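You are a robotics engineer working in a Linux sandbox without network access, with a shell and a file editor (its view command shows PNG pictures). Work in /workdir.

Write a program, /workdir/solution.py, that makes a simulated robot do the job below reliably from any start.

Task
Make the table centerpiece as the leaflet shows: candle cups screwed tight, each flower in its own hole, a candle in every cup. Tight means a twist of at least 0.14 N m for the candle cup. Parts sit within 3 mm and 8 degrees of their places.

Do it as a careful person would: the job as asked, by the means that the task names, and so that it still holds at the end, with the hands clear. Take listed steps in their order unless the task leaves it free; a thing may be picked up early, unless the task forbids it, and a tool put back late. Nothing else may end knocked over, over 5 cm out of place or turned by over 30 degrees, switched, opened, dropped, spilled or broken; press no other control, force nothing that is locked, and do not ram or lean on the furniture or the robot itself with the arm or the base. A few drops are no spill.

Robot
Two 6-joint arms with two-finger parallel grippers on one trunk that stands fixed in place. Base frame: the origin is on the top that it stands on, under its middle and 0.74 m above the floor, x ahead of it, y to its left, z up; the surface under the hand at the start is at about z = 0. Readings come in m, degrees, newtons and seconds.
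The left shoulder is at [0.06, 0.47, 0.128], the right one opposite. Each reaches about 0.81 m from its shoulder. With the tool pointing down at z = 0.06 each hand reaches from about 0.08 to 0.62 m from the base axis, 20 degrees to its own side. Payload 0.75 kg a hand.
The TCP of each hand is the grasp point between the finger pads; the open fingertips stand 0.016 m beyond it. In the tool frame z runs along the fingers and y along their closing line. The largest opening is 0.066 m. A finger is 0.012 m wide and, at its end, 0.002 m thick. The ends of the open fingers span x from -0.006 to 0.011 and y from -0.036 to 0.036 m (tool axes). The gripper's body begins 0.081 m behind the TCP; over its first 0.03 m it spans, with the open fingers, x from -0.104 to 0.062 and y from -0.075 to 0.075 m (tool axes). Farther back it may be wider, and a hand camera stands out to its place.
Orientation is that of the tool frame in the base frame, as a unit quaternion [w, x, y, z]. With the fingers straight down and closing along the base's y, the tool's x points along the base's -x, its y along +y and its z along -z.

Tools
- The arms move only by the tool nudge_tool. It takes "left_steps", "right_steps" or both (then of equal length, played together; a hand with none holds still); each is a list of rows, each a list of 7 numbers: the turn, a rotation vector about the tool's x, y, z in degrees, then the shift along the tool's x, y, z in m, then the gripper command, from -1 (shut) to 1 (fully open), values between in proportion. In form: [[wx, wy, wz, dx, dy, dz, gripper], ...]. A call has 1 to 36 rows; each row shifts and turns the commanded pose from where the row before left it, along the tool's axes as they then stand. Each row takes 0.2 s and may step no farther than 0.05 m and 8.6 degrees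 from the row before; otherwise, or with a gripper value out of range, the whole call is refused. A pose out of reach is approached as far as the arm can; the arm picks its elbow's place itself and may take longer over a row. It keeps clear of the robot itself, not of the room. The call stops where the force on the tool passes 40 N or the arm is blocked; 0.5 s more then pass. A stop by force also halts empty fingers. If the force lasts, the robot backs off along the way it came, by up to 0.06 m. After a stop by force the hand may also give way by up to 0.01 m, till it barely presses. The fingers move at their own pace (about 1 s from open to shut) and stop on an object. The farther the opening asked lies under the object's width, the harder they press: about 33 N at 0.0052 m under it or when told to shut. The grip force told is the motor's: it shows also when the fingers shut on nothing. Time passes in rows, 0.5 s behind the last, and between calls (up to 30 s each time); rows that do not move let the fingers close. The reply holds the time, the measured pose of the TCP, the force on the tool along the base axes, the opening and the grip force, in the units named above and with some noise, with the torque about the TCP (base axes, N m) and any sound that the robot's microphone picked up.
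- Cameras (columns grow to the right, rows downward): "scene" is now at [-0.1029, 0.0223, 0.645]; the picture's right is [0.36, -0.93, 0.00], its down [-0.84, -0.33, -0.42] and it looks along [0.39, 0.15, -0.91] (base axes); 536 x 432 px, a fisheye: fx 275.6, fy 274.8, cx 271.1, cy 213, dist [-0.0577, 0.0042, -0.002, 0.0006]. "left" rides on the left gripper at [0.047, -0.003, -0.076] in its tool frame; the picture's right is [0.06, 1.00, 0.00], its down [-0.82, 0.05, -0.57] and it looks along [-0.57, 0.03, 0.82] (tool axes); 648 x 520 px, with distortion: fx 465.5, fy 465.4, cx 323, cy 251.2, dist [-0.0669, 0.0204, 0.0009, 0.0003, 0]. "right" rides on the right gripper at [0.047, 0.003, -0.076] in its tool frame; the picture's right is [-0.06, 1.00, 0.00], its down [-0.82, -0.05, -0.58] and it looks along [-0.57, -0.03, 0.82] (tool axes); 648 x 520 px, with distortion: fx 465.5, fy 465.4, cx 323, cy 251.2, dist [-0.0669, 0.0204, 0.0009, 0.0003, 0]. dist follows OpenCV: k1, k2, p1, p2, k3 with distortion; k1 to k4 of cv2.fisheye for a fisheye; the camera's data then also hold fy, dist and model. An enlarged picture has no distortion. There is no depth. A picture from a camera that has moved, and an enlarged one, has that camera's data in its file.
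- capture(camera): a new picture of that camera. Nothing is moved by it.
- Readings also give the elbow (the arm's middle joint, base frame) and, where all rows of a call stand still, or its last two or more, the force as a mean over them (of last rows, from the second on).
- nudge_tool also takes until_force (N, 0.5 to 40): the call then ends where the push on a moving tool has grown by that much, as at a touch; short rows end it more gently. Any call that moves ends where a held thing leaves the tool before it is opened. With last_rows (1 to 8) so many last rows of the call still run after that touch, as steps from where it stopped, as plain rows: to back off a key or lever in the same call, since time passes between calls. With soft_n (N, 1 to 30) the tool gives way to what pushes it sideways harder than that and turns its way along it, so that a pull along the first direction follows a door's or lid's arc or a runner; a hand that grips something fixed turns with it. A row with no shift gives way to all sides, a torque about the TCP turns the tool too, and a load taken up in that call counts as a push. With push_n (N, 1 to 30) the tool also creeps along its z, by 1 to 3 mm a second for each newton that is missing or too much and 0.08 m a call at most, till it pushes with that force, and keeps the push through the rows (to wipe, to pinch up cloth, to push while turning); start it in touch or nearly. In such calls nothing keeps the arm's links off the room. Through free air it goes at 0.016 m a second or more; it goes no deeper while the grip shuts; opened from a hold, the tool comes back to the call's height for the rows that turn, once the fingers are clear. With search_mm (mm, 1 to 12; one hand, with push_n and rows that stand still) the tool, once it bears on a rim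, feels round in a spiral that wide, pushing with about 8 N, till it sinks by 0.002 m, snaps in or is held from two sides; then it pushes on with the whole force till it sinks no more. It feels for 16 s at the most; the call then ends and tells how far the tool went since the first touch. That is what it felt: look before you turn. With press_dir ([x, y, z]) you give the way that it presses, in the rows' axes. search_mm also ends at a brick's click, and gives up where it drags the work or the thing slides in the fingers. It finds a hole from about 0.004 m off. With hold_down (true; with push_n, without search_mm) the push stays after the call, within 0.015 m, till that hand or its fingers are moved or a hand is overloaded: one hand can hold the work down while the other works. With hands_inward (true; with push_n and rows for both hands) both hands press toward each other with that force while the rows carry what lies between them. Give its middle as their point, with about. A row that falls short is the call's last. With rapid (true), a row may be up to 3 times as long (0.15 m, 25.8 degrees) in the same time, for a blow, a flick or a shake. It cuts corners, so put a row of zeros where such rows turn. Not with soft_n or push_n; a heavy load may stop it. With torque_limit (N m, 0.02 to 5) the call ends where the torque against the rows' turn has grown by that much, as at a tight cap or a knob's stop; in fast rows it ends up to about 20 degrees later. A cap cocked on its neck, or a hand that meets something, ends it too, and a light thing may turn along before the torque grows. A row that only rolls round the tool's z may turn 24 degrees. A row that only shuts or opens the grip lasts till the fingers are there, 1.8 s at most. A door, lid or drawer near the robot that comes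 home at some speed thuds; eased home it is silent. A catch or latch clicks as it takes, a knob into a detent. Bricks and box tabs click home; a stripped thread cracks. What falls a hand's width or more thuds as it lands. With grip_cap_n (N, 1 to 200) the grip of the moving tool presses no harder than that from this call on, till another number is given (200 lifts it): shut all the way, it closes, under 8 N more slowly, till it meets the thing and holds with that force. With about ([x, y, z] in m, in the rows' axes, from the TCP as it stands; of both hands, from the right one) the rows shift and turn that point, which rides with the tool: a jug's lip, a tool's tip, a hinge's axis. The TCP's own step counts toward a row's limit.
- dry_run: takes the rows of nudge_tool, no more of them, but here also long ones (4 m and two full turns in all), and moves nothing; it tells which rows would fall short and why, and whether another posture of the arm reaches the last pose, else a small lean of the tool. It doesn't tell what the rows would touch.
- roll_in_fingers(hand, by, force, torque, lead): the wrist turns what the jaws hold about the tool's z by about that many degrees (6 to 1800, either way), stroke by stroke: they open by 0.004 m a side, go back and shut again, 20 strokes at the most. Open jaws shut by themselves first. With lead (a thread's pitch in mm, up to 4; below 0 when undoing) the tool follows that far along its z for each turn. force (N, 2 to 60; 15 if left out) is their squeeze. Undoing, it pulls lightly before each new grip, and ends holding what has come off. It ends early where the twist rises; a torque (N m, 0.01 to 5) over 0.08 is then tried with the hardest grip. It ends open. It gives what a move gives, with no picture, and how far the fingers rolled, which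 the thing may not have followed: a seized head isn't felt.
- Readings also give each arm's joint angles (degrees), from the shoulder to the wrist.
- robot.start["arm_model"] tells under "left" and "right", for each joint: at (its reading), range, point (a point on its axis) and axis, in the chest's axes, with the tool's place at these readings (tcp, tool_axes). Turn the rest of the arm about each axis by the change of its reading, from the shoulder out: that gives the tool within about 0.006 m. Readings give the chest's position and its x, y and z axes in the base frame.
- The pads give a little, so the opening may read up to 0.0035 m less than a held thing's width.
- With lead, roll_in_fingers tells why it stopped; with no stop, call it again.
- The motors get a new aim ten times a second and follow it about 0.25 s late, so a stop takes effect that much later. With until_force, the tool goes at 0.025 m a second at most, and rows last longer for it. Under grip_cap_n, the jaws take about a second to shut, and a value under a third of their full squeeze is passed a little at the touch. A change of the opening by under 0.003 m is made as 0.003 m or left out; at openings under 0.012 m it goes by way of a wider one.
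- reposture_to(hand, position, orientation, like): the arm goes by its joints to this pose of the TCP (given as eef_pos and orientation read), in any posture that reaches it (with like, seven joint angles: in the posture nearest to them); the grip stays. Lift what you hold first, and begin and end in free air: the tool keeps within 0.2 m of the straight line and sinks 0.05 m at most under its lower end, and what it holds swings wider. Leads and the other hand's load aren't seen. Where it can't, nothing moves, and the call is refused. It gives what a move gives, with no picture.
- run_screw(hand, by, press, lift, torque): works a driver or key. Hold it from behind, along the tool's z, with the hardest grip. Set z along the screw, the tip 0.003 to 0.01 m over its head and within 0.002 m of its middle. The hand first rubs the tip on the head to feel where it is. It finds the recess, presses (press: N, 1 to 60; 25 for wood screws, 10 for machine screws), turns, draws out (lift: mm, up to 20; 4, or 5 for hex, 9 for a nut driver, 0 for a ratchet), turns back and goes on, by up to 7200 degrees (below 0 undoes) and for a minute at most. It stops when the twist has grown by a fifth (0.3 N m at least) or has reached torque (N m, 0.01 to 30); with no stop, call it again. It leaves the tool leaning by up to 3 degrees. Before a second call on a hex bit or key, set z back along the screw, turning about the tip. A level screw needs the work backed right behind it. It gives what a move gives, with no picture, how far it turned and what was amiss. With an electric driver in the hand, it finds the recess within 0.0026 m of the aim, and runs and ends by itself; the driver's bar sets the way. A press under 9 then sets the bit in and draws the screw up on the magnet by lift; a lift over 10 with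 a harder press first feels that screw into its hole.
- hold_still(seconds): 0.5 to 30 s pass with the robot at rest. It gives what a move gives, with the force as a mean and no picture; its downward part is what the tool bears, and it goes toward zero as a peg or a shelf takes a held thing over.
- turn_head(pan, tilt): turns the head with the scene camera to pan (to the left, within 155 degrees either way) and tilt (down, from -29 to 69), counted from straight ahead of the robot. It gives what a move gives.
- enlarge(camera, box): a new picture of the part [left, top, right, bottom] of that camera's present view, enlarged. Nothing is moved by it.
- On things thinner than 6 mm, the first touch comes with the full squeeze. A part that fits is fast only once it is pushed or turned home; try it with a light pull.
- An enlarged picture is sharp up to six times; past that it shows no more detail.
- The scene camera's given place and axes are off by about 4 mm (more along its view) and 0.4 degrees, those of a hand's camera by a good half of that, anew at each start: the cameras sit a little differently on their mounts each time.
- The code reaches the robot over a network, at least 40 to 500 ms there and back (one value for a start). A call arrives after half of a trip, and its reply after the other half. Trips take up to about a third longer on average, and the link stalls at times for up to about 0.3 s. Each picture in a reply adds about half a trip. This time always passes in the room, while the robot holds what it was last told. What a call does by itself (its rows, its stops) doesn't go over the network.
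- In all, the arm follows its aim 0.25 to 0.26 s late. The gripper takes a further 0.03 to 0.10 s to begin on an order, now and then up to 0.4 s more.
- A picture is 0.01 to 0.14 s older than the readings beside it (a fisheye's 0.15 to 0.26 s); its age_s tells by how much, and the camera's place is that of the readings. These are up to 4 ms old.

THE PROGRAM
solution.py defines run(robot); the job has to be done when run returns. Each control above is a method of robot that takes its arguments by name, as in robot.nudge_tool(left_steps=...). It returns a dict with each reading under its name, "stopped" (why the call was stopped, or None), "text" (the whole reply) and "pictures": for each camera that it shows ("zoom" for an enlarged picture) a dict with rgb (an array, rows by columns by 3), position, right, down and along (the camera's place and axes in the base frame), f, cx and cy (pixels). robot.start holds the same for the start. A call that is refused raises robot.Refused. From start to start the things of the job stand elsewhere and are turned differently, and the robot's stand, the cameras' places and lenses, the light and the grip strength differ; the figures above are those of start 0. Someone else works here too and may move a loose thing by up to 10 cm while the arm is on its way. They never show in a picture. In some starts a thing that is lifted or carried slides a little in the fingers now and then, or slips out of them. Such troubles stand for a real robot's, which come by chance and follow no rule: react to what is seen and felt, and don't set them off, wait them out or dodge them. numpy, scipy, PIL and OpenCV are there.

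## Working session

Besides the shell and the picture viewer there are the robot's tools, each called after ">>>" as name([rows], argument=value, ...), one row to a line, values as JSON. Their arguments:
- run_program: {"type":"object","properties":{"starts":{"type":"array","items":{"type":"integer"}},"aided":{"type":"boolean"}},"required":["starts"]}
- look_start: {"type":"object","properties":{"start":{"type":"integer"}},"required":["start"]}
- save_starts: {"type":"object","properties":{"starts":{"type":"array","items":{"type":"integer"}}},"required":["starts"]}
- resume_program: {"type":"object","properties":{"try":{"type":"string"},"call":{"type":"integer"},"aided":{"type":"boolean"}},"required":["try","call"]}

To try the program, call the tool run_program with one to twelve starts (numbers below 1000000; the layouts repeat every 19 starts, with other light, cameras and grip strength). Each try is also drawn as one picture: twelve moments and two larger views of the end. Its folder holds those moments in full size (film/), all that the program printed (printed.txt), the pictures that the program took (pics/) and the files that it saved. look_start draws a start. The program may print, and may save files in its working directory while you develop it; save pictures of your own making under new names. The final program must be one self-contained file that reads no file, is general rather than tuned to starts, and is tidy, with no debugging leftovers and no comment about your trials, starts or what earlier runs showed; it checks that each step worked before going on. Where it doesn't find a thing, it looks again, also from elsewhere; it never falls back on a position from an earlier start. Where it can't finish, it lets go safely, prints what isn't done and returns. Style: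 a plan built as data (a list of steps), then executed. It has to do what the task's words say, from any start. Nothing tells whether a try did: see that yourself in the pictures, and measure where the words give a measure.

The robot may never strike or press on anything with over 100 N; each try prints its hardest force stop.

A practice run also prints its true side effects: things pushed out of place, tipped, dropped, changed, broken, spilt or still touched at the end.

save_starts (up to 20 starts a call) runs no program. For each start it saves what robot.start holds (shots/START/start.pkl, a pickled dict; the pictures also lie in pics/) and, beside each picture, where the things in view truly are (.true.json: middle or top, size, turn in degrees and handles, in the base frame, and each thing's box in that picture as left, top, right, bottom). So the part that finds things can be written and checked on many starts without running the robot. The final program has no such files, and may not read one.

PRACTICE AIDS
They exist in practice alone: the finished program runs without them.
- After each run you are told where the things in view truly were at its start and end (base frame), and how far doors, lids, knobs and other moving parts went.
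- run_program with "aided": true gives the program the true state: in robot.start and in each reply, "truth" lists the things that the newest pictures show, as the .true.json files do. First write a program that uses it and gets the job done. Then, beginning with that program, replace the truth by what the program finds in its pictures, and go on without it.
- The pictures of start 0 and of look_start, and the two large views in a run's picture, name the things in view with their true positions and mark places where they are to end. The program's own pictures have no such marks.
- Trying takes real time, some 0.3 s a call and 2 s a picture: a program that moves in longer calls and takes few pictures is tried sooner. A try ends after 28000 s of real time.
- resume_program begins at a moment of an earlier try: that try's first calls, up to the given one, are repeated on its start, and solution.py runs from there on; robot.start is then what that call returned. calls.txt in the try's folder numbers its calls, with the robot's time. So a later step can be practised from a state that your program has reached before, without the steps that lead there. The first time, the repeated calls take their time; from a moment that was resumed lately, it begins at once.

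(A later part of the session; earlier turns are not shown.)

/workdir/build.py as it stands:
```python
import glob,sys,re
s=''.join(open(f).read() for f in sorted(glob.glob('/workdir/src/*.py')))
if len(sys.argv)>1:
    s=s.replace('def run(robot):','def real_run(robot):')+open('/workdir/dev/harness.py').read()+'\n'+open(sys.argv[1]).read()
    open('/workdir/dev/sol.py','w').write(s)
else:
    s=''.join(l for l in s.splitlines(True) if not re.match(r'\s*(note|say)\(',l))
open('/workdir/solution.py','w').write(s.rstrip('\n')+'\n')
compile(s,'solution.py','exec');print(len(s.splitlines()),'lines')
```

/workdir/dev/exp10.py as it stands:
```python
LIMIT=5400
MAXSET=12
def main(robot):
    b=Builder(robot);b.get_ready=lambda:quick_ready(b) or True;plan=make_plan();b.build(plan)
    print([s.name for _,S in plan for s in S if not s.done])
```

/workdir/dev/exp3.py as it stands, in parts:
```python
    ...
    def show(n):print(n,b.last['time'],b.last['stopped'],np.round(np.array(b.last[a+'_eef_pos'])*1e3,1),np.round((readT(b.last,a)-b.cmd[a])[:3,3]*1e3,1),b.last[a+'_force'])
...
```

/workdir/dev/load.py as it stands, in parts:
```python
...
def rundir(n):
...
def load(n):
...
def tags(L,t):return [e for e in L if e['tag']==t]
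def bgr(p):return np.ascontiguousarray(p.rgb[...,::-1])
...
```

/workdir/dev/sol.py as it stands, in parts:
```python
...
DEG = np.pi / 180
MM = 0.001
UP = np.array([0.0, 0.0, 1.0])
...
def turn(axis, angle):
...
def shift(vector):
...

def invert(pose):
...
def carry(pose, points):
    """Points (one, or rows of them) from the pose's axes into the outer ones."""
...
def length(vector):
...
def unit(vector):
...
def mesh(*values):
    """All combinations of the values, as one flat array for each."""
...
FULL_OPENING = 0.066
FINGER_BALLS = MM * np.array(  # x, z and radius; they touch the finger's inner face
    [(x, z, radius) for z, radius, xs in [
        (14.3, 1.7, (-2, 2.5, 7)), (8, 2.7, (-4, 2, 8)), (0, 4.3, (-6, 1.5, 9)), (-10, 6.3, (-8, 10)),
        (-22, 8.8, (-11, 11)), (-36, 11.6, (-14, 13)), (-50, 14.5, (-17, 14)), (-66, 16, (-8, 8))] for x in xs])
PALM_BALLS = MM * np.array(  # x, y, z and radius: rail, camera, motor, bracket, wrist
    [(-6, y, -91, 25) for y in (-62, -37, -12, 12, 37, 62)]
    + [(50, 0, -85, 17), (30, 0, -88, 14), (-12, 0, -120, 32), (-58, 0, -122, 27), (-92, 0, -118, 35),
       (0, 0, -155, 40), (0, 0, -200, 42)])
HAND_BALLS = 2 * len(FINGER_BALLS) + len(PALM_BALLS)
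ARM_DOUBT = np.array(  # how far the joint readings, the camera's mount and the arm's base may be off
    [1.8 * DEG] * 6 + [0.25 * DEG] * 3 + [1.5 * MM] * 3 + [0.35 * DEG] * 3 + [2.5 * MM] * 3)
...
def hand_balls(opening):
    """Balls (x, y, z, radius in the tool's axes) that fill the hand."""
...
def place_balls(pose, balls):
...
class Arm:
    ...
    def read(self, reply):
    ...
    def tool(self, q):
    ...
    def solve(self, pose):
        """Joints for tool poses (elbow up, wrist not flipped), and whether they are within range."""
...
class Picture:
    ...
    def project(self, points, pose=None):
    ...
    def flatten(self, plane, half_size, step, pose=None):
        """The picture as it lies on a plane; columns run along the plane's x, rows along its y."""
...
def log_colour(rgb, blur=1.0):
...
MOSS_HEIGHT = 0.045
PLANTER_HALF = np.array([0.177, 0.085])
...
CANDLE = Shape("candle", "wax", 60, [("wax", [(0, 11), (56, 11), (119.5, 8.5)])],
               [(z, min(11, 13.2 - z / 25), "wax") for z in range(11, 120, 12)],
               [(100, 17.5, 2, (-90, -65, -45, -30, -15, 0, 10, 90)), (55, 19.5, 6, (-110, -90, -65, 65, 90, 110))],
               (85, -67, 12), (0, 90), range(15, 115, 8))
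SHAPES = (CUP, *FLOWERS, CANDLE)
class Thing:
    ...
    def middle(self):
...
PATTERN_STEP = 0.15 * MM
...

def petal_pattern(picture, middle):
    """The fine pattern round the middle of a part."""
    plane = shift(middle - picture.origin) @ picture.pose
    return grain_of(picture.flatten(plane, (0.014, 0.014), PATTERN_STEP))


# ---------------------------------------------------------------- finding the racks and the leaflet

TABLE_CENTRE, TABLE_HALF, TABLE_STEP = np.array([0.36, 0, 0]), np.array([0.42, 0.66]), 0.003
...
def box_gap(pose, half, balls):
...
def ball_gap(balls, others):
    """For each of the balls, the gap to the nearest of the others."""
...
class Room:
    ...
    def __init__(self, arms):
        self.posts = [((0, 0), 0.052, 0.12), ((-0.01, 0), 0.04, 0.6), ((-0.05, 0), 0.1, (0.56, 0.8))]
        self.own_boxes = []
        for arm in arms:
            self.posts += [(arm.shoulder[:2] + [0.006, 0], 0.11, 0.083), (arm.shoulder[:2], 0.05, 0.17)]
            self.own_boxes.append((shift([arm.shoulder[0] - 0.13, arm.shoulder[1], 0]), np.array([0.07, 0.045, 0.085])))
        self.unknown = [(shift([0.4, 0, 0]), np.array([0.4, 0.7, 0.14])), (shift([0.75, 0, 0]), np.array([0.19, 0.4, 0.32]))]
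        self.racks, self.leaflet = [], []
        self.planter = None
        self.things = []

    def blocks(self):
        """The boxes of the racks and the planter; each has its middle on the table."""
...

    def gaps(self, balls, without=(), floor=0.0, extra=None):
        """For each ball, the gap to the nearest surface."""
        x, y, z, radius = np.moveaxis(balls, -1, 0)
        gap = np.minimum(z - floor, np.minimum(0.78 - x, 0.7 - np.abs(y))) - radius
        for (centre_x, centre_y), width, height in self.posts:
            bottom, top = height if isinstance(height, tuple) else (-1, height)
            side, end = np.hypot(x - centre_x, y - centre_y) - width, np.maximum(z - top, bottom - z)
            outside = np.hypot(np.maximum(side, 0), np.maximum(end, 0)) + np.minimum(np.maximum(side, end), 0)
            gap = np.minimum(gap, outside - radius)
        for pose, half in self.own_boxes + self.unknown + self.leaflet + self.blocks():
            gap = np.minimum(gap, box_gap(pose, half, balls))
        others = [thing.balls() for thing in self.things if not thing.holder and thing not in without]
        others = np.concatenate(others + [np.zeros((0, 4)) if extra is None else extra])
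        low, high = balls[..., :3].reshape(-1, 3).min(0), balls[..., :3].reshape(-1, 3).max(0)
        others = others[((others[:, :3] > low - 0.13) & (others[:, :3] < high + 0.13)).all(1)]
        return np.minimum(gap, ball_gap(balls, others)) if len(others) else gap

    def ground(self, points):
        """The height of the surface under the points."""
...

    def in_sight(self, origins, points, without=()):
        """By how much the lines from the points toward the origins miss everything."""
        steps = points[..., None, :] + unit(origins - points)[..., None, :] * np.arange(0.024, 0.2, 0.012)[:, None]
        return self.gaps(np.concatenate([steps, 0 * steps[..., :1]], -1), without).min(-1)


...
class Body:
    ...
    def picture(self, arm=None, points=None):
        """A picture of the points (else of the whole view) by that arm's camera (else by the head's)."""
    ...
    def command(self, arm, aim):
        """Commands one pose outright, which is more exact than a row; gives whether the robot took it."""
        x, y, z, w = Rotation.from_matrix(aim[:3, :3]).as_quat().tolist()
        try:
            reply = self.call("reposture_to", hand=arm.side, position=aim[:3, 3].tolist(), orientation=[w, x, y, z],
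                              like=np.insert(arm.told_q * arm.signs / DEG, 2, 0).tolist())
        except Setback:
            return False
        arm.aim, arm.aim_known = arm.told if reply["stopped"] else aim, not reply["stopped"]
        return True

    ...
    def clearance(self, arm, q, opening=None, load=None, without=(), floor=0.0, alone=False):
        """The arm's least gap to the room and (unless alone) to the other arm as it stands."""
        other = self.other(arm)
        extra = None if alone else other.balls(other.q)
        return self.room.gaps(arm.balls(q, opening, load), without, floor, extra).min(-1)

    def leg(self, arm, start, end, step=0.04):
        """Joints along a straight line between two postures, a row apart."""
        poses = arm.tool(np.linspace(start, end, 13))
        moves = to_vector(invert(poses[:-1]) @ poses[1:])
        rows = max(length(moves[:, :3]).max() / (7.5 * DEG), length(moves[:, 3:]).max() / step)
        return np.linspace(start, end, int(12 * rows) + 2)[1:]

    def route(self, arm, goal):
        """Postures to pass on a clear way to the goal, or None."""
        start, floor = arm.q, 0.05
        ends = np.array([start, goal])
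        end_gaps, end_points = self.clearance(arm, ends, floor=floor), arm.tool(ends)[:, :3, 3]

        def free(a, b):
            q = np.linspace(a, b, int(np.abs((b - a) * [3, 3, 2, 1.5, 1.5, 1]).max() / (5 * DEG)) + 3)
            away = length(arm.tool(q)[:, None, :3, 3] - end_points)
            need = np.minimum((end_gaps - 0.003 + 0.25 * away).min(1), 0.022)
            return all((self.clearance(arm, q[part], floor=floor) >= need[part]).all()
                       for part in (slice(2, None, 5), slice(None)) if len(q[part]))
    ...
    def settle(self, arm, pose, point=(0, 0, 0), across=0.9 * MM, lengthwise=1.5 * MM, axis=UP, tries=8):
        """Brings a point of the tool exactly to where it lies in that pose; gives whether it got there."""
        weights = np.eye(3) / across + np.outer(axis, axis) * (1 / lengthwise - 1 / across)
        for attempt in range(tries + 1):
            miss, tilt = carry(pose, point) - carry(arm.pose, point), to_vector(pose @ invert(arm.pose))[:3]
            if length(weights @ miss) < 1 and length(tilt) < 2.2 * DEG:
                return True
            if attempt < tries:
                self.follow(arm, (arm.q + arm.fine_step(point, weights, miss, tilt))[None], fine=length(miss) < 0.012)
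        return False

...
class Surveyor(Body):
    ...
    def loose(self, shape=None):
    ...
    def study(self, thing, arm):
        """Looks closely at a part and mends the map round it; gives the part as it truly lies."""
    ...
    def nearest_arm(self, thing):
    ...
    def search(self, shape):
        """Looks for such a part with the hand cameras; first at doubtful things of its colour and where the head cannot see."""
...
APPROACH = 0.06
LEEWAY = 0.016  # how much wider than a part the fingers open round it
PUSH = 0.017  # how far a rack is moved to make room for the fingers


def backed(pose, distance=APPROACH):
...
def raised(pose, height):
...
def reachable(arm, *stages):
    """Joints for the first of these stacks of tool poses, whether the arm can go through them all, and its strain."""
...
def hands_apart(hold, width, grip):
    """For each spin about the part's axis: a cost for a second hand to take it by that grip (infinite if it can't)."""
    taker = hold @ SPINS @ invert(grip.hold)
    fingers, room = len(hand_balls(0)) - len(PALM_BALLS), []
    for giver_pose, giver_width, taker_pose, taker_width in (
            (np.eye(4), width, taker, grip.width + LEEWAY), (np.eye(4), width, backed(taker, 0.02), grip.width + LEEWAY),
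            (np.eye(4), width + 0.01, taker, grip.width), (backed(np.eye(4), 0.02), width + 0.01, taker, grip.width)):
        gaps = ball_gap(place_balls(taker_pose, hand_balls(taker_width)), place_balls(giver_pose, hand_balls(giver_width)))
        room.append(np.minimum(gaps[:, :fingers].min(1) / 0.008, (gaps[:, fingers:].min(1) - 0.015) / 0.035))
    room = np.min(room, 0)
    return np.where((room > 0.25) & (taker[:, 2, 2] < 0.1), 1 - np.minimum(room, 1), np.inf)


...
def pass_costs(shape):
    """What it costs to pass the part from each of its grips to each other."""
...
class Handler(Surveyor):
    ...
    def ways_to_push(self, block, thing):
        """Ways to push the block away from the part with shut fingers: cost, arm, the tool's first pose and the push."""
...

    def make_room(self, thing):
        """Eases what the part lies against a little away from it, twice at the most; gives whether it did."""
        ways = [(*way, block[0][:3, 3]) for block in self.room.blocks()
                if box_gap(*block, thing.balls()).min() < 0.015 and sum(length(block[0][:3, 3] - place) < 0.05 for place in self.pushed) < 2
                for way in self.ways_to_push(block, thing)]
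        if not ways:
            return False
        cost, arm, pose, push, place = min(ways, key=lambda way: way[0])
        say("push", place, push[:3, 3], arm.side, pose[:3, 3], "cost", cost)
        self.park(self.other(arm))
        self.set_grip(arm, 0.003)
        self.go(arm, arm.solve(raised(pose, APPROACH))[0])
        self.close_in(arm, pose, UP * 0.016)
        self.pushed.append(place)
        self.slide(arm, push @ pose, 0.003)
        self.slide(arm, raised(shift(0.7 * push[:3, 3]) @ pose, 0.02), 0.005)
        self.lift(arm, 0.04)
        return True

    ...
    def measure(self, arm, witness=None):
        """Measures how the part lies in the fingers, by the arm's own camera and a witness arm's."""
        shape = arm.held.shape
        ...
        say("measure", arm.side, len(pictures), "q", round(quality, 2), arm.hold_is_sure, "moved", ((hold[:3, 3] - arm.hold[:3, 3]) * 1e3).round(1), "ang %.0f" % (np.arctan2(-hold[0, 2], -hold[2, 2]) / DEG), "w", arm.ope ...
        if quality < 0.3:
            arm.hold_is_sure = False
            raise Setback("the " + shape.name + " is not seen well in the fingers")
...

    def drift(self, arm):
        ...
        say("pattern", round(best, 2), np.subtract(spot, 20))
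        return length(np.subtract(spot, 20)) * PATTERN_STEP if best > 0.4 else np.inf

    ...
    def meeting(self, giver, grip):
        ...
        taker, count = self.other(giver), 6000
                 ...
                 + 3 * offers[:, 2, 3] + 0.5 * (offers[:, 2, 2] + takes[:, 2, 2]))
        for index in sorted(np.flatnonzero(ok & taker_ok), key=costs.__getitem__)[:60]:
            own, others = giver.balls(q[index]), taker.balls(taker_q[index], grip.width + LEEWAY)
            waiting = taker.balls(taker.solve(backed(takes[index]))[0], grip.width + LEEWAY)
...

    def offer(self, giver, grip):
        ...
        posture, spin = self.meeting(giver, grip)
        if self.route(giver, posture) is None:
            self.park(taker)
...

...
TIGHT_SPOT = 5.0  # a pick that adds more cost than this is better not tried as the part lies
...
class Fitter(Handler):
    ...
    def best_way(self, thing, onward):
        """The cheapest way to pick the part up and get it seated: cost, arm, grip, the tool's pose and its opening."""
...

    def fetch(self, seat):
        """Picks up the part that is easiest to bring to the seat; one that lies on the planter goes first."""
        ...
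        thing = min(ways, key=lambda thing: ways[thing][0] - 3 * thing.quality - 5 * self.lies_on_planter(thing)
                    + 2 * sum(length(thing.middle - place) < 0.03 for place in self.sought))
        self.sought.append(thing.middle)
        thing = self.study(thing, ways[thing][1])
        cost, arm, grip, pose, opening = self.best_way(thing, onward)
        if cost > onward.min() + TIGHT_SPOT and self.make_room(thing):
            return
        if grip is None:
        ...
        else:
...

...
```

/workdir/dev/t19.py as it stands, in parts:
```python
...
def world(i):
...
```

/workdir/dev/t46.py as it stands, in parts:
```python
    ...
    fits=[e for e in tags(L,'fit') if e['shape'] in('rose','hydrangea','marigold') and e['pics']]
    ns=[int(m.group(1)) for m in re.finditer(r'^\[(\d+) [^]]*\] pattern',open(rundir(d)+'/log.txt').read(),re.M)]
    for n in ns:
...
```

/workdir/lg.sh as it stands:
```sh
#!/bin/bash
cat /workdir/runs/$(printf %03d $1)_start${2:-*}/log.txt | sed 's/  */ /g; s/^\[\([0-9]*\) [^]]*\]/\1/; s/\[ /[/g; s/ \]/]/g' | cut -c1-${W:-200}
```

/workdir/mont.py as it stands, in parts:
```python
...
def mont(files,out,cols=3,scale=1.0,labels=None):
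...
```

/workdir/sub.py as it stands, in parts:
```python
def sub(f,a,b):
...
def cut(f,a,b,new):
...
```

```bash
cd /workdir && sed -n 1,144p src/40_planter.py | sed -n 1,125p; cd dev; python3 t33.py 33_7 395-403
```

```text
# ---------------------------------------------------------------- the planter

MOSS_HEIGHT = 0.045
PLANTER_HALF = np.array([0.177, 0.085])
HOLES = np.array([(0.068 * column, 0.05 * row, 0) for row in (-1, 1) for column in range(-2, 3)])
STUDS = np.array([(0.102 * column, 0, 0) for column in (-1, 0, 1)])
MAP_HALF, MAP_STEP = np.array([0.2, 0.11]), 0.0005


def moss_mask(rgb):
    red, green, blue = np.moveaxis(log_colour(rgb), -1, 0)
    return (green - red > 0.0) & (green - blue > 0.3)


def grain_of(rgb):
    shade = np.log(rgb[..., :2].astype(np.float32).mean(-1) + 4)
    return cv2.GaussianBlur(shade, (0, 0), 1.2) - cv2.GaussianBlur(shade, (0, 0), 10)


def map_points(pixels):
    flat = np.asarray(pixels, float) * MAP_STEP - MAP_HALF
    return np.concatenate([flat, 0 * flat[..., :1]], -1)


def rough_planter(picture):
    """The pose of the moss (up to a half turn) from a picture of the whole table, or None."""
    plane, half, step = shift([0.32, 0, MOSS_HEIGHT]), np.array([0.4, 0.55]), 0.002
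    moss = morph(morph(moss_mask(picture.flatten(plane, half, step)), cv2.MORPH_CLOSE, 1), cv2.MORPH_OPEN, 4)
    for pixels in blobs(moss, 0.02 / step ** 2):
        centre, sides, angle = cv2.minAreaRect(pixels.astype(np.float32))
        if np.abs(np.sort(sides)[::-1] * step - 2 * PLANTER_HALF + 0.015).max() < 0.03:
            angle += 90 * (sides[1] > sides[0])
            return plane @ shift([*(np.array(centre) * step - half), 0]) @ turn(2, angle * DEG)
    return None


def find_rings(picture, pose):
    """The brass rings of the holes near that pose: their places on the planter and in the picture."""
    colour = log_colour(picture.flatten(pose, MAP_HALF, MAP_STEP))
    colour -= np.median(colour[100:-100, 100:-100], (0, 1))
    other = morph((colour[..., 0] - colour[..., 1] > 0.16) | (colour[..., 1] < -0.8), cv2.MORPH_CLOSE, 3)
    pairs = []
    for pixels in blobs(other, 300):
        point = map_points(pixels.mean(0))
        hole = HOLES[np.argmin(length(HOLES - point))]
        if np.abs(np.ptp(pixels, axis=0) * MAP_STEP - 0.014).max() < 0.004 and length(hole - point) < 0.015:
            pairs.append((hole, picture.project(carry(pose, point))))
    return [np.array(column) for column in zip(*pairs)] if len(pairs) >= 8 else None


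def fit_camera(picture, points, pixels, pose, prior=None):
    """The camera pose near that one under which the points fall on the pixels."""
    def misses(vector):
        miss = (picture.project(points, pose @ from_vector(vector)) - pixels).ravel()
        return miss if prior is None else np.concatenate([miss / 0.3, vector / prior])
    return pose @ from_vector(least_squares(misses, np.zeros(6), loss="soft_l1", max_nfev=30).x)


class Planter:
    """The planter's pose (on the moss, the bow toward -y) and a map of the moss to find it by."""

    def __init__(self, picture, pose, rings):
        self.seen_from = fit_camera(picture, *rings, invert(pose) @ picture.pose)
        self.grain = grain_of(picture.flatten(np.eye(4), MAP_HALF, MAP_STEP, self.seen_from))
        self.pose = pose

    def turn_round(self):
        self.pose = self.pose @ turn(2, np.pi)
        self.grain = np.ascontiguousarray(self.grain[::-1, ::-1])

    def matches(self, picture, camera, reach, half):
        flat = picture.flatten(np.eye(4), MAP_HALF, MAP_STEP, camera)
        grain, size = grain_of(flat), 2 * half + 1
        pure = cv2.blur(moss_mask(flat).astype(np.float32), (size, size)) > 0.96
        spots = np.argwhere(pure[70:-70:8, 60:-60:8]) * 8 + [70, 60]
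        pairs = []
        for row, column in spots[::max(1, len(spots) // 160)]:
            top, left = max(row - half - reach, 0), max(column - half - reach, 0)
            fit = cv2.matchTemplate(self.grain[top:row + half + reach + 1, left:column + half + reach + 1],
                                    grain[row - half:row + half + 1, column - half:column + half + 1],
                                    cv2.TM_CCOEFF_NORMED)
            _, best, _, (i, j) = cv2.minMaxLoc(fit)
            if best > 0.62 and 0 < i < fit.shape[1] - 1 and 0 < j < fit.shape[0] - 1:
                before, after = np.array([fit[j, i - 1], fit[j - 1, i]]), np.array([fit[j, i + 1], fit[j + 1, i]])
                fine = 0.5 * (before - after) / np.minimum(before + after - 2 * best, -1e-6)
                pairs.append([(column, row), fine + (left + half + i, top + half + j)])
        return np.array(pairs, np.float32).reshape(-1, 2, 2)

    def locate(self, picture):
        """The camera's pose in the planter's axes and the moss points that tell it, or None."""
        camera = invert(self.pose) @ picture.pose
        for reach, half, slack in ((64, 20, 4.0), (10, 14, 1.5), (4, 14, 1.0)):
            pairs = self.matches(picture, camera, reach, half)
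            if len(pairs) < 12:
                return None
            agree = cv2.findHomography(pairs[:, 0].copy(), pairs[:, 1].copy(), cv2.RANSAC, slack)[1]
            pairs = pairs[agree.ravel() > 0] if agree is not None else pairs[:0]
            if len(pairs) < 12:
                return None
            points = map_points(pairs[:, 1])
            camera = fit_camera(picture, points, picture.project(map_points(pairs[:, 0]), camera), camera,
                                prior=np.array([3 * DEG] * 3 + [0.015] * 3))
        return camera, points

    def seen_in(self, picture):
        """The pose at which the picture shows the moss, or None."""
        located = self.locate(picture)
        if located is None:
            return None
        camera, points = located
        seen = carry(invert(self.pose), picture.at_height(picture.project(points, camera), MOSS_HEIGHT))
        before, after = ((spots - spots.mean(0)) @ [1, 1j, 0] for spots in (points, seen))
        swing = np.angle(np.vdot(before, after) + 0.002)
        return self.pose @ shift(seen.mean(0)) @ turn(2, swing) @ shift(-points.mean(0))

    def bow_evidence(self, picture, side):
        """Up to 1 where the picture shows a bow on that long wall, down to -0.5 where it shows the wall bare."""
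        x, z = np.meshgrid(np.arange(-0.02, 0.021, 0.002), np.arange(-0.026, -0.013, 0.002))
        points = carry(self.pose, np.stack([x, 0 * x + side * (PLANTER_HALF[1] - 0.002), z], -1))
        if side * unit(picture.origin - points[0, 0]) @ self.pose[:3, 1] < 0.25 or not picture.shows(points).all():
            return 0
        red, bare = (np.mean(picture.sample(picture.colours[colour], picture.project(points)) > 0) for colour in ("pink", "wax"))
        return red - 0.5 * bare

395 nudge right 18 t704.2 [0.2723, 0.0296, 0.2001] [55, 27, 0, 65, 36, 76, 22] [-4, -6, -2] 0.055 right joints allow a turn about the tool's z of: [150.0, -190.0]
396 enlarge left
397 enlarge right
398 hold_ right 0 t706.4 [0.2723, 0.03, 0.2003] [55, 27, 0, 65, 36, 76, 22] [-3, -5, 0] 0.055 
399 nudge left 15 t709.9 [0.3568, 0.0483, 0.1634] [69, 12, 0, 105, -69, 42, -133] [-2, 5, 0] 0.0371 left hand out of reach, approached as far as the arm can: row 13 (row 13: the arm would meet the other arm; short by 0.022 m and 2.0 degrees) left joints allow a turn about the tool's z of: [40.0, -30
400 nudge right 1 t710.7 [0.2725, 0.0307, 0.2005] [55, 27, 0, 65, 36, 76, 22] [-3, -4, 0] 0.055 right joints allow a turn about the tool's z of: [150.0, -190.0]
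401 nudge right 26 t711.6 [0.2721, 0.0311, 0.2008] [55, 27, 0, 65, 37, 76, 21] [1, 0, 1] 0.055 right hand out of reach, approached as far as the arm can: row 1 (row 1: the arm would meet the other arm; short by 0.045 m and 4.0 degrees) right joints allow a turn about the tool's z of: [150.0, -1
402 hold_ right 0 t713.2 [0.272, 0.0311, 0.2006] [55, 27, 0, 65, 37, 76, 21] [0, 0, 2] 0.055 
403 repos right 0 t714.1 [0.2722, 0.0311, 0.2005] [55, 27, 0, 65, 36, 76, 21] [2, 2, 0] 0.055 
```

```bash
cd /workdir/dev && cat > t47.py <<'E'
from load import *
import re
for d in sys.argv[1:]:
    L,P=load(d);out=[]
    for e in tags(L,'call'):
        m=re.search(r'\(row (\d+): ([^;]*); short by ([\d.]+) m and ([\d.]+)',e['r']['text'])
        if m:out.append('%d:%s %s'%(e['n'],m.group(2).replace('the arm would ','')[:22],m.group(3)))
    print(d,len(out),out[:14])
    F=np.array([[length(np.array(e['r'][e['k']['hand']+'_force']))] for e in tags(L,'call') if e['name']=='reposture_to']).ravel()
    print('   force after reposture: p50/95/99/max',np.percentile(F,[50,95,99,100]).round(1),'refused',open(rundir(d)+'/log.txt').read().count('REFUSED'))
E
python3 t47.py 33_2 33_4 33_5 33_7 33_13 33_14
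```

```text
33_2 46 ["581:meet the robot's body 0.006", "582:meet the robot's body 0.035", "583:meet the robot's body 0.033", "602:meet the robot's body 0.004", "603:meet the robot's body 0.013", "604:meet the robot's body 0.012", "605:meet the robot's body 0.013", "606:meet the robot's body 0.012", "635:meet the robot's body 0.014", "636:meet the robot's body 0.009", "659:meet the robot's body 0.004", "663:meet the robot's body 0.004", "680:meet the robot's body 0.004", "682:meet the robot's body 0.018"]
   force after reposture: p50/95/99/max [ 3.2 10.3 11.8 13.3] refused 21
33_4 0 []
   force after reposture: p50/95/99/max [ 3.  10.1 12.8 14.6] refused 4
33_5 0 []
   force after reposture: p50/95/99/max [ 3.  11.1 17.8 30.7] refused 8
33_7 3 ['399:meet the other arm 0.022', '401:meet the other arm 0.045', "1400:the arm can't take tha 0.0"]
   force after reposture: p50/95/99/max [ 3.4  8.7 10.2 12.2] refused 16
33_13 0 []
   force after reposture: p50/95/99/max [ 2.5  7.4  9.5 12.2] refused 9
33_14 0 []
   force after reposture: p50/95/99/max [ 2.9  8.8 13.1 15.1] refused 11
```

```bash
cd /workdir && cat sub.py dev/t19.py dev/t38.py
```

```text
def sub(f,a,b):
    f='/workdir/src/'+[x for x in __import__('os').listdir('/workdir/src') if x.startswith(str(f))][0]
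    s=open(f).read();assert s.count(a)==1,(f,a,s.count(a));open(f,'w').write(s.replace(a,b))
def cut(f,a,b,new):
    f='/workdir/src/'+[x for x in __import__('os').listdir('/workdir/src') if x.startswith(str(f))][0]
    s=open(f).read();assert s.count(a)==1,(f,a);i=s.index(a);j=s.index(b,i) if b else len(s);open(f,'w').write(s[:i]+new+s[j:])
from load import *
ROOMS=pickle.load(open('/workdir/dev/rooms.pkl','rb'))
def world(i):
    b=Builder(Stub(i));r=b.room;w=ROOMS[i];r.unknown=[];r.racks,r.leaflet=w['racks'],w['leaflet']
    r.planter=Planter.__new__(Planter);r.planter.pose=w['planter']
    r.things=[Thing(SH[t['name']],shift(w['shift'])@true_pose(t)) for t in w['truth'] if t['name'] in SH]
    for a in b.arms:a.told=shift([a.shoulder[0]+.2,a.shoulder[1],.3])@turn(1,np.pi);a.told_q=a.solve(a.told)[0]
    return b,r
if __name__=='__main__':
  for i in map(int,sys.argv[1:]):
    b,r=world(i);o=[]
    for act,seats in [p for p in make_plan() if p[0]!="check"]:
        for s in b.in_best_order(seats):
            on=b.costs_to_seat(s);W={t:b.best_way(t,on) for t in b.loose(s.shape)}
            direct=min(on[k,s.shape.grips.index(g)] for k in(0,1) for g in s.shape.seating_grips)
            if W:
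                t=min(W,key=lambda t:W[t][0]);r.things.remove(t);w=W[t]
                if w[0]>3.3+(s.shape is CUP):o.append('%s%s %.1f/%.1f'%(s.shape.name[:4],t.middle[:2].round(2),direct,w[0]))
            t=Thing(s.shape,b.seat_pose(s));t.seat=s;r.things.append(t)
    print(i,'; '.join(o),flush=True)
from t19 import *
for i in range(19):
    b,r=world(i)
    for t in b.loose():
        a=b.nearest_arm(t);d=length((t.middle-a.shoulder)[:2])
        if d<.19:
            W=sorted(b.ways_to_take(a,t),key=lambda w:w[0])
            def g(w):
                B=a.balls(a.solve(w[2])[0],w[3])[:HAND_BALLS];side,end=np.hypot(B[:,0]-a.shoulder[0]-.006,B[:,1]-a.shoulder[1])-.106,B[:,2]-.079
                return int(1e3*(np.hypot(np.maximum(side,0),np.maximum(end,0))+np.minimum(np.maximum(side,end),0)-B[:,3]).min())
            print(i,t.shape.name,t.middle[:2].round(3),'d%.3f'%d,len(W),[(round(float(w[0]),1),t.shape.grips[w[1]].angle,g(w)) for w in W[:4]])
```

```bash
cd /workdir/dev && (time python3 t19.py 0 1 2 3 4 5 6 7 8 9 > /tmp/t19a.txt) 2>&1 | grep real & cd /workdir/dev && python3 t19.py 10 11 12 13 14 15 16 17 18 > /tmp/t19b.txt; wait; cat /tmp/t19a.txt /tmp/t19b.txt
```

```text
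real	0m39.810s
0 
1 
2 rose[ 0.2  -0.51] 0.2/6.8
3 
4 mari[ 0.4  -0.35] 0.3/6.7
5 rose[ 0.21 -0.25] 0.2/20.0; mari[0.35 0.26] 0.3/20.0
6 rose[0.2  0.37] 0.2/20.0
7 
8 cand[ 0.43 -0.28] 1.3/4.3
9 
10 
11 rose[0.14 0.35] 0.3/4.3
12 mari[ 0.49 -0.03] 0.4/3.4
13 rose[0.16 0.35] 0.2/3.9; rose[ 0.26 -0.46] 0.2/4.8
14 
15 rose[0.49 0.  ] 0.3/3.9
16 
17 
18 mari[0.17 0.23] 0.2/5.9
```

```bash
cd /workdir && cp -r src /tmp/src_before_b1 && cat > /tmp/e1.py <<'E'
import sys;sys.path.insert(0,'/workdir')
from sub import *
# palm
sub(20,'''    [(-6, y, -91, 25) for y in (-62, -37, -12, 12, 37, 62)]
    + [(50, 0, -85, 17), (30, 0, -88, 14), (-12, 0, -120, 32), (-58, 0, -122, 27), (-92, 0, -118, 35),
       (0, 0, -155, 40), (0, 0, -200, 42)])
HAND_BALLS = 2 * len(FINGER_BALLS) + len(PALM_BALLS)
''','''    [(-6, y, -93, 31) for y in (-62, -37, -12, 12, 37, 62)]
    + [(50, 0, -85, 22), (30, 0, -88, 19), (-12, 0, -120, 37), (-58, 0, -122, 33), (-92, 0, -118, 41),
       (0, 0, -155, 44), (0, 0, -200, 45)])
''')
sub(80,"(gaps[:, fingers:].min(1) - 0.015) / 0.035","(gaps[:, fingers:].min(1) - 0.005) / 0.035")
# own body
cut(60,'    def gaps(self, balls, without=(), floor=0.0, extra=None):','        for pose, half in self.own_boxes + self.unknown','''    def post_gaps(self, balls):
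        """For each ball, the gap to the robot's trunk, head and shoulders."""
        (x, y, z, radius), gaps = np.moveaxis(balls, -1, 0), []
        for (centre_x, centre_y), width, bottom, top in self.posts:
            side, end = np.hypot(x - centre_x, y - centre_y) - width, np.maximum(z - top, bottom - z)
            gaps.append(np.hypot(np.maximum(side, 0), np.maximum(end, 0)) + np.minimum(np.maximum(side, end), 0))
        return np.min(gaps, 0) - radius

    def gaps(self, balls, without=(), floor=0.0, extra=None):
        """For each ball, the gap to the nearest surface."""
        x, y, z, radius = np.moveaxis(balls, -1, 0)
        gap = np.minimum(np.minimum(z - floor, np.minimum(0.78 - x, 0.7 - np.abs(y))) - radius, self.post_gaps(balls))
''')
sub(60,"[((0, 0), 0.052, 0.12), ((-0.01, 0), 0.04, 0.6), ((-0.05, 0), 0.1, (0.56, 0.8))]","[((0, 0), 0.052, -1, 0.12), ((-0.01, 0), 0.04, -1, 0.6), ((-0.05, 0), 0.1, 0.56, 0.8)]")
sub(60,"[(arm.shoulder[:2] + [0.006, 0], 0.11, 0.083), (arm.shoulder[:2], 0.05, 0.17)]","[(arm.shoulder[:2] + [0.006, 0], 0.11, -1, 0.083), (arm.shoulder[:2], 0.05, -1, 0.17)]")
cut(60,'        """The arm\'s least gap to the room and','    def leg(','''        """The arm's least gap to the room and (unless alone) to the other arm as it stands.

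        The robot guards its own body by the joints' readings and as if the fingers were wide open.
        """
        other = self.other(arm)
        extra = None if alone else other.balls(other.q)
        guarded = self.room.post_gaps(place_balls(arm.tool(q - arm.offset), hand_balls(FULL_OPENING)[:-len(PALM_BALLS)]))
        return np.minimum(self.room.gaps(arm.balls(q, opening, load), without, floor, extra).min(-1), guarded.min(-1))

''')
sub(60,'''        start, floor = arm.q, 0.05
''','''        start, floor, other = arm.q, 0.05, self.other(arm)
        if ball_gap(arm.balls(goal), other.balls(other.q)).min() < 0:
            return None
''')
sub(60,'''            if attempt < tries:
''','''            if length(arm.force) > 22:
                break
            if attempt < tries:
''')
sub(80,"if self.route(giver, posture) is None:","if ball_gap(giver.balls(posture), taker.balls(taker.q)).min() < 0.025 or self.route(giver, posture) is None:")
# background
sub(80,'''        for index in sorted(np.flatnonzero(ok & taker_ok), key=costs.__getitem__)[:60]:
''','''        for arm, poses in ((giver, offers), (taker, takes)):
            for eyes in (poses @ arm.eye, backed(poses) @ arm.eye):
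                costs += self.room.moss_behind(eyes[:, :3, 3], carry(offers @ giver.hold, UP * 0.015))
        for index in sorted(np.flatnonzero(ok & taker_ok), key=costs.__getitem__)[:60]:
''')
sub(60,'''    def in_sight(self''','''    def moss_behind(self, origins, points):
        """Whether the points, seen from the origins, lie before the moss, where a green stem would not show."""
        rays = unit(points - origins)
        spots = points + rays * (MOSS_HEIGHT - points[:, 2:]) / np.minimum(rays[:, 2:], -0.01)
        return (np.abs(carry(invert(self.planter.pose), spots)[:, :2]) < PLANTER_HALF + 0.04).all(1)

    def in_sight(self''')
# pattern
cut(50,'def petal_pattern','# ------','''def petal_pattern(picture, middle):
    """The run of the fine edges round the middle of a part; it hardly changes with the light."""
    plane = shift(middle - picture.origin) @ picture.pose
    down, right = np.gradient(log_colour(picture.flatten(plane, (0.014, 0.014), PATTERN_STEP), 1.2).mean(-1))
    return np.dstack([right ** 2 - down ** 2, 2 * right * down]) / (right ** 2 + down ** 2 + 1e-4)[..., None]


''')
sub(80,"if best > 0.4 else np.inf","if best > 0.14 else np.inf")
sub(80,"if quality < 0.3:\n            arm.hold_is_sure","if quality < (0.55 if shape is CANDLE else 0.3):\n            arm.hold_is_sure")
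# sweep
cut(80,'    def make_room(self, thing):','        if not ways:','''    def ways_to_sweep(self, thing):
        """Ways to sweep a part that lies on the table into the open with shut fingers, told like the ways to push."""
        balls, arm = thing.balls(), self.nearest_arm(thing)
        heading, lean, back, ball = mesh(np.arange(0, 360, 20) * DEG, DEG * np.array([0, 10, 20, 30]),
                                         MM * np.arange(16, 41, 4), np.arange(len(balls)))
        ahead = turn(2, heading)[:, :3, 0]
        tips = balls[ball, :3] * [1, 1, 0] + UP * 0.005 - back[:, None] * ahead
        poses = backed(shift(tips) @ turn(2, heading) @ turn(1, np.pi + lean), 0.016)
        pushes = shift(ahead * (back[:, None] - balls[ball, 3:] - 0.006 + SWEEP))
        before, halfway, after = (np.minimum(self.room.gaps(place_balls(shift(way * ahead), balls), [thing], -1).min(1), 0.08)
                                  for way in (0, SWEEP / 2, SWEEP))
        q, ok, strain = reachable(arm, poses, raised(poses, APPROACH), pushes @ poses)
        costs = 4 + strain + 3 * lean + 30 * length(balls[ball, :3] - thing.middle) + 20 * back - 60 * (after - before)
        ok &= (halfway >= before) & (after > before + 0.02) & (self.room.ground(thing.middle[None]) == 0)
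        return [(costs[index], arm, poses[index], pushes[index]) for index in np.flatnonzero(ok)
                if self.clearance(arm, q[index], 0, alone=True) > 0.002
                and self.clearance(arm, arm.solve(np.array([raised(poses[index], APPROACH), backed(poses[index], 0.028)]))[0], 0, alone=True).min() > 0.003
                and self.clearance(arm, arm.solve(pushes[index] @ poses[index])[0], 0, without=[thing], alone=True) > 0.002]

    def make_room(self, thing):
        """Eases what the part lies against a little away from it, twice at the most, or else the part; gives whether it did."""
        ways = [(*way, block[0][:3, 3]) for block in self.room.blocks()
                if box_gap(*block, thing.balls()).min() < 0.015 and sum(length(block[0][:3, 3] - place) < 0.05 for place in self.pushed) < 2
                for way in self.ways_to_push(block, thing)]
        ways += [(*way, thing.middle) for way in self.ways_to_sweep(thing)]
''')
sub(80,"PUSH = 0.017  # how far a rack is moved to make room for the fingers\n","PUSH, SWEEP = 0.017, 0.04  # how far a rack or a part is moved to make room for the fingers\n")
sub(85,'''        self.sought.append(thing.middle)
        thing = self.study(thing, ways[thing][1])
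        cost, arm, grip, pose, opening = self.best_way(thing, onward)
        if cost > onward.min() + TIGHT_SPOT and self.make_room(thing):
''','''        failures = self.times_sought(thing)
        self.sought.append(thing.middle)
        thing = self.study(thing, ways[thing][1])
        cost, arm, grip, pose, opening = self.best_way(thing, onward)
        if (cost > onward.min() + TIGHT_SPOT or failures % 3 == 2) and self.make_room(thing):
''')
sub(85,'''                    + 2 * sum(length(thing.middle - place) < 0.03 for place in self.sought))
''','''                    + 2 * self.times_sought(thing))
''')
sub(85,'''    def fetch(self, seat):''','''    def times_sought(self, thing):
        return sum(length(thing.middle - place) < 0.02 for place in self.sought)

    def fetch(self, seat):''')
E
python3 /tmp/e1.py && python3 build.py dev/exp10.py && cd dev && (python3 t19.py 0 1 2 3 4 5 6 7 8 9 > /tmp/t19a.txt & python3 t19.py 10 11 12 13 14 15 16 17 18 > /tmp/t19b.txt; wait; cat /tmp/t19a.txt /tmp/t19b.txt)
```

```text
2193 lines
0 rose[ 0.19 -0.41] 0.2/3.7
1 
2 rose[ 0.2  -0.51] 0.2/20.0
3 
4 mari[ 0.4  -0.35] 0.3/6.7
5 rose[ 0.21 -0.25] 0.2/20.0; mari[0.35 0.26] 0.3/20.0
6 rose[0.2  0.37] 0.2/20.0
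7 
8 cand[ 0.43 -0.28] 1.3/4.3
9 
10 
11 rose[0.14 0.35] 0.3/20.0
12 mari[ 0.49 -0.03] 0.4/3.4
13 rose[0.16 0.35] 0.2/3.9; rose[ 0.26 -0.46] 0.2/4.8
14 
15 rose[0.49 0.  ] 0.3/3.9
16 
17 
18 mari[0.17 0.23] 0.2/5.9
```

```bash
cd /workdir/dev && cat > t48.py <<'E'
from t19 import *
import time
for S in SHAPES:print(S.name,np.isfinite(pass_costs(S)).sum(),np.round(pass_costs(S)[np.isfinite(pass_costs(S))].mean(),2))
for i,P in ((2,(.2,-.51)),(11,(.14,.35)),(0,(.19,-.41)),(5,(.21,-.25)),(5,(.35,.26)),(6,(.2,.37)),(4,(.4,-.35)),(13,(.26,-.46)),(18,(.17,.23))):
    b,r=world(i);t=min(b.loose(),key=lambda t:length(t.middle[:2]-P));t0=time.time()
    W=sorted(b.ways_to_sweep(t),key=lambda w:w[0])
    R=[w[0] for k in r.blocks() if box_gap(*k,t.balls()).min()<.015 for w in b.ways_to_push(k,t)]
    print(i,t.shape.name,t.middle.round(3),'axis',t.pose[:3,2].round(2),len(W),'%.1fs'%(time.time()-t0),'rack',np.round(min(R,default=9),1))
    for w in W[:2]:print('    %.1f'%w[0],'tip',carry(w[2],UP*.016).round(3),'lean %.0f'%(np.arccos(-w[2][2,2])/DEG),'push',w[3][:3,3].round(3))
E
python3 t48.py
```

```text
candle cup 56 1.31
rose 180 1.06
hydrangea 180 1.05
marigold 176 1.13
candle 82 1.01
2 rose [ 0.197 -0.505  0.02 ] axis [ 0.16 -0.93  0.33] 0 0.5s rack 9
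11 rose [0.138 0.351 0.02 ] axis [0.92 0.2  0.33] 0 0.9s rack 9
0 rose [ 0.19  -0.405  0.02 ] axis [ 0.13 -0.94  0.33] 21 0.5s rack 9
    4.9 tip [ 0.173 -0.375  0.005] lean 10 push [0.026 0.044 0.   ]
    5.0 tip [ 0.169 -0.377  0.005] lean 10 push [0.039 0.033 0.   ]
5 rose [ 0.211 -0.246  0.02 ] axis [-0.21 -0.92  0.33] 45 0.7s rack -0.3
    3.8 tip [ 0.236 -0.193  0.005] lean 0 push [-0.044 -0.016  0.   ]
    3.8 tip [ 0.24  -0.192  0.005] lean 0 push [-0.048 -0.017  0.   ]
5 marigold [0.349 0.257 0.018] axis [ 0.26 -0.97  0.  ] 0 0.4s rack 2.1
6 rose [0.199 0.368 0.02 ] axis [ 0.13 -0.94  0.33] 0 0.4s rack 0.1
4 marigold [ 0.402 -0.352  0.019] axis [0.24 0.97 0.  ] 0 0.7s rack -0.1
13 rose [ 0.255 -0.46   0.018] axis [-0.86 -0.4   0.31] 0 0.9s rack -0.2
18 marigold [0.175 0.232 0.018] axis [-0.09 -1.    0.  ] 0 0.2s rack -0.1
```

```bash
cd /workdir/dev && cat > t49.py <<'E'
from t19 import *
for i,P in ((2,(.2,-.51)),(11,(.14,.35))):
    self,r=world(i);thing=min(self.loose(),key=lambda t:length(t.middle[:2]-P))
    balls, arm = thing.balls(), self.nearest_arm(thing)
    print(i,'r of balls',length((balls[:,:3]-arm.shoulder)[:,:2]).round(3),'gaps',r.gaps(balls,[thing],-1).round(3),[ (t.shape.name,t.middle.round(3)) for t in self.loose() if t is not thing and length(t.middle-thing.middle)<.13],[box_gap(*k,balls).min().round(3) for k in r.blocks()])
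    heading, lean, back, ball = mesh(np.arange(0, 360, 20) * DEG, DEG * np.array([0, 10, 20, 30]), MM * np.arange(16, 41, 4), np.arange(len(balls)))
    ahead = turn(2, heading)[:, :3, 0]
    tips = balls[ball, :3] * [1, 1, 0] + UP * 0.005 - back[:, None] * ahead
    poses = backed(shift(tips) @ turn(2, heading) @ turn(1, np.pi + lean), 0.016)
    pushes = shift(ahead * (back[:, None] - balls[ball, 3:] - 0.006 + SWEEP))
    before, halfway, after = (np.minimum(self.room.gaps(place_balls(shift(way * ahead), balls), [thing], -1).min(1), 0.08) for way in (0, SWEEP / 2, SWEEP))
    q, ok, strain = reachable(arm, poses, raised(poses, APPROACH), pushes @ poses)
    g=(halfway >= before) & (after > before + 0.02)
    print(ok.sum(),g.sum(),(ok&g).sum(),np.unique(np.round(heading[g]/DEG)),np.unique(np.round(heading[g&ok]/DEG)),before[0],after.max())
    I=np.flatnonzero(ok&g)
    if len(I):
        c=self.clearance(arm,q[I],0,alone=True);c2=self.clearance(arm,q[I],0,without=[thing],alone=True)
        for k in np.argsort(-c)[:6]:print('  ',np.round([heading[I[k]]/DEG,lean[I[k]]/DEG,back[I[k]]*1e3,ball[I[k]],c[k]*1e3,c2[k]*1e3],1))
E
python3 t49.py
```

```text
2 r of balls [0.129 0.13  0.131 0.133 0.135 0.141] gaps [0.01  0.011 0.012 0.01  0.012 0.006] [] [np.float64(0.053), np.float64(0.648), np.float64(0.722), np.float64(0.264)]
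2582 672 672 [  0. 300. 320. 340.] [  0. 300. 320. 340.] 0.006471483437075685 0.04396582945287531
   [ 0.  30.  16.   3.  -6.2 -6.2]
   [ 0. 20. 16.  3. -7. -7.]
   [ 0.  30.  16.   2.  -8.2 -8.2]
   [ 0. 20. 16.  2. -9. -9.]
   [ 0.  30.  16.   1.  -9.3 -9.3]
   [ 0.  20.  20.   4.  -9.6 -9.1]
11 r of balls [0.132 0.133 0.133 0.135 0.136 0.142] gaps [0.018 0.018 0.019 0.016 0.017 0.01 ] [] [np.float64(0.519), np.float64(0.104), np.float64(0.233), np.float64(0.138)]
2594 1176 1176 [  0. 240. 260. 280. 300. 320. 340.] [  0. 240. 260. 280. 300. 320. 340.] 0.009913297690689802 0.04990679528735942
   [280.   20.   16.    2.   -2.1  -2.1]
   [280.   20.   16.    0.   -2.5  -2.5]
   [280.   20.   16.    1.   -2.5  -2.5]
   [280.   30.   16.    2.   -3.8  -3.8]
   [280.   30.   16.    1.   -4.3  -4.3]
   [300.   20.   16.    3.   -4.7  -1.9]
```

```bash
cd /workdir/dev && cat exp13.py; W=220 ../lg.sh 36 2 | head -40; python3 - <<'E'
from load import *
L,P=load('33_2');ks=[k for k in P if 560<=k<=640];print([(k,P[k].cam) for k in ks])
E
```

```text
LIMIT=1500
MAXSET=8
def main(robot):
    b=Builder(robot);quick_ready(b);r=b.room
    t=min(b.loose(ROSE),key=lambda t:length((t.middle-b.nearest_arm(t).shoulder)[:2]));a=b.nearest_arm(t)
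    t=b.study(t,a);say(t.middle,t.pose[:3,2])
    r.posts=[(c,.085 if w==.11 else w,h) for c,w,h in r.posts]
    say('err',a.offset/DEG,(a.told[:3,3]-a.pose[:3,3])*1e3)
    W=sorted(b.ways_to_take(a,t),key=lambda w:w[0]);say(len(W));out=[]
    for cost,i,pose,op in W[:120]:
        res=[]
        for grip in(2*op/FULL_OPENING-1,1.0):
            q1=a.solve(backed(pose))[0];q=a.solve(backed(pose,np.arange(.048,-.025,-.004)[:,None]))[0]
            path=np.concatenate([np.linspace(a.q,q1,15)[1:],q]);poses=np.concatenate([a.aim[None],a.aims_for(path,a.expected_lag(q[-1],np.sign(q[-1]-q1)))])
            st=to_vector(invert(poses[:-1])@poses[1:]);rows=[[*(s[:3]/DEG).tolist(),*s[3:].tolist(),grip] for s in st]
            x=robot.dry_run(**{a.side+'_steps':rows})['text']
            import re
            m=re.search(r'short: row (\d+)',x);res.append((int(m[1])-27)*4 if m else 99)
        B=a.balls(a.solve(pose)[0],op)[:HAND_BALLS];side,end=np.hypot(B[:,0]-a.shoulder[0]-.006,B[:,1]-a.shoulder[1])-.106,B[:,2]-.079
        g=int(1e3*(np.hypot(np.maximum(side,0),np.maximum(end,0))+np.minimum(np.maximum(side,end),0)-B[:,3]).min())
        G=t.shape.grips[i]
        say('%.1f'%cost,G.station,G.angle,op,'z',pose[:3,2].round(2),'ytilt %.2f'%pose[2,1],'gap',g,res)

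    import re
    u=unit((t.middle-a.shoulder)*[1,1,0]);h=np.arctan2(u[1],u[0])
    for lean in(0,15,30,45):
      o=[]
      for spin in(0,90,180,270):
        for grip in(-1.,1.):
            poses=shift(a.shoulder*[1,1,0]+u*np.arange(.19,.075,-.005)[:,None]+UP*.004)@turn(2,h)@turn(1,np.pi+lean*DEG)@turn(2,spin*DEG)@shift(-UP*.016)
            q=a.solve(poses)[0];q=np.unwrap(q,axis=0)
            path=np.concatenate([np.linspace(a.q,q[0],13)[1:],q]);poses=np.concatenate([a.aim[None],a.tool(path)])
            st=to_vector(invert(poses[:-1])@poses[1:]);rows=[[*(s[:3]/DEG).tolist(),*s[3:].tolist(),grip] for s in st]
            x=robot.dry_run(**{a.side+'_steps':rows})['text'];m=re.search(r'short: row (\d+)',x);o.append((190-5*(int(m[1])-13),'body' in x) if m else None)
      say('lean',lean,poses[-1][:3,2].round(2),o)
14 bow None -3.163265306122449
18 [0.199 -0.507 0.018] [0.093 -0.943 0.319]
18 err [-0.773 -0.249 -0.052 2.715 0.726 -0.578] [-0.946 -6.577 0.079]
18 17
20 0.3 0.058 -45 0.055 z [-0.06 0.44 -0.9] ytilt 0.02 gap -14 [-48, -48]
22 1.3 0.058 -45 0.046 z [-0.06 0.44 -0.9] ytilt 0.02 gap -10 [-48, -48]
24 1.5 0.058 70 0.055 z [-0.26 0.01 -0.96] ytilt -0.26 gap -10 [-40, -40]
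26 1.6 0.058 -70 0.055 z [-0.26 0.01 -0.96] ytilt 0.26 gap -10 [-36, -36]
28 1.6 0.058 -90 0.055 z [-0.25 -0.33 -0.91] ytilt 0.26 gap -16 [-36, -36]
30 2.1 0.058 70 0.046 z [-0.26 0.01 -0.96] ytilt -0.26 gap -6 [-40, -40]
32 2.1 0.058 -70 0.046 z [-0.26 0.01 -0.96] ytilt 0.26 gap -7 [-36, -36]
34 2.2 0.058 -90 0.046 z [-0.25 -0.33 -0.91] ytilt 0.26 gap -12 [-36, -36]
36 2.8 0.058 70 0.046 z [-0.02 0.02 -1.] ytilt -0.02 gap -20 [-56, -56]
38 2.8 0.058 90 0.046 z [-0.25 -0.33 -0.91] ytilt -0.26 gap -11 [-40, -40]
40 3.0 0.058 -45 0.046 z [-0.24 0.43 -0.87] ytilt 0.26 gap 0 [-32, -32]
42 3.2 0.058 110 0.046 z [-0.2 -0.63 -0.75] ytilt -0.26 gap -15 [-48, -48]
44 3.3 0.025 -90 0.02 z [-0.25 -0.33 -0.91] ytilt 0.26 gap 1 [-40, -40]
46 3.5 0.058 -70 0.046 z [-0.02 0.02 -1.] ytilt 0.02 gap -20 [-56, -56]
48 4.3 0.025 90 0.029 z [0.01 -0.32 -0.95] ytilt -0.02 gap -19 [-56, -56]
50 4.7 0.058 70 0.055 z [-0.02 0.02 -1.] ytilt -0.02 gap -20 [-56, -56]
52 5.3 0.025 90 0.02 z [0.01 -0.32 -0.95] ytilt -0.02 gap -17 [-56, -56]
60 lean 0 [0. 0. -1.] [(135, True), (135, True), (170, True), (170, True), (195, False), (195, False), (170, True), (170, True)]
68 lean 15 [-0.25 0.07 -0.97] [(115, True), (115, True), (155, True), (155, True), (195, False), (195, False), (155, True), (155, True)]
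76 lean 30 [-0.48 0.13 -0.87] [(105, True), (105, True), (140, True), (140, True), (195, False), (195, False), (140, True), (140, True)]
84 lean 45 [-0.68 0.18 -0.71] [(100, True), (100, True), (135, True), (135, True), (195, False), (195, False), (135, True), (135, True)]
84 end
[(562, 'right'), (564, 'right'), (566, 'scene'), (567, 'scene'), (568, 'scene'), (569, 'scene'), (570, 'scene'), (571, 'scene'), (572, 'scene'), (574, 'right'), (576, 'right'), (580, 'right'), (587, 'scene'), (588, 'scene'), (589, 'scene'), (590, 'scene'), (591, 'scene'), (592, 'scene'), (593, 'scene'), (596, 'right'), (598, 'right'), (601, 'right'), (615, 'scene'), (616, 'scene'), (617, 'scene'), (618, 'scene'), (619, 'scene'), (620, 'scene'), (621, 'scene'), (624, 'right'), (626, 'right'), (629, 'right')]
```

```bash
cd /workdir/dev && cat > t50.py <<'E'
from load import *
L,P=load('33_2');ims=[]
for k in (574,576,596,598,580,569):
    p=P[k];im=bgr(p).copy()
    for r,z,c in((.11,0,(0,0,255)),(.09,0,(0,255,0)),(.11,.083,(255,0,0))):
        u=p.project(np.array([.066,-.47,z])+r*turn(2,np.arange(0,360,3)*DEG)[:,:3,0])
        for x in u:cv2.circle(im,tuple(np.clip(x,-99,2000).astype(int).tolist()),2,c,-1)
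    ims.append(cv2.resize(np.clip(im*1.3,0,255).astype(np.uint8),(520,416),interpolation=cv2.INTER_AREA))
mont(ims,'/workdir/v/a.png',3)
E
python3 t50.py
```

```text
(no output)
```

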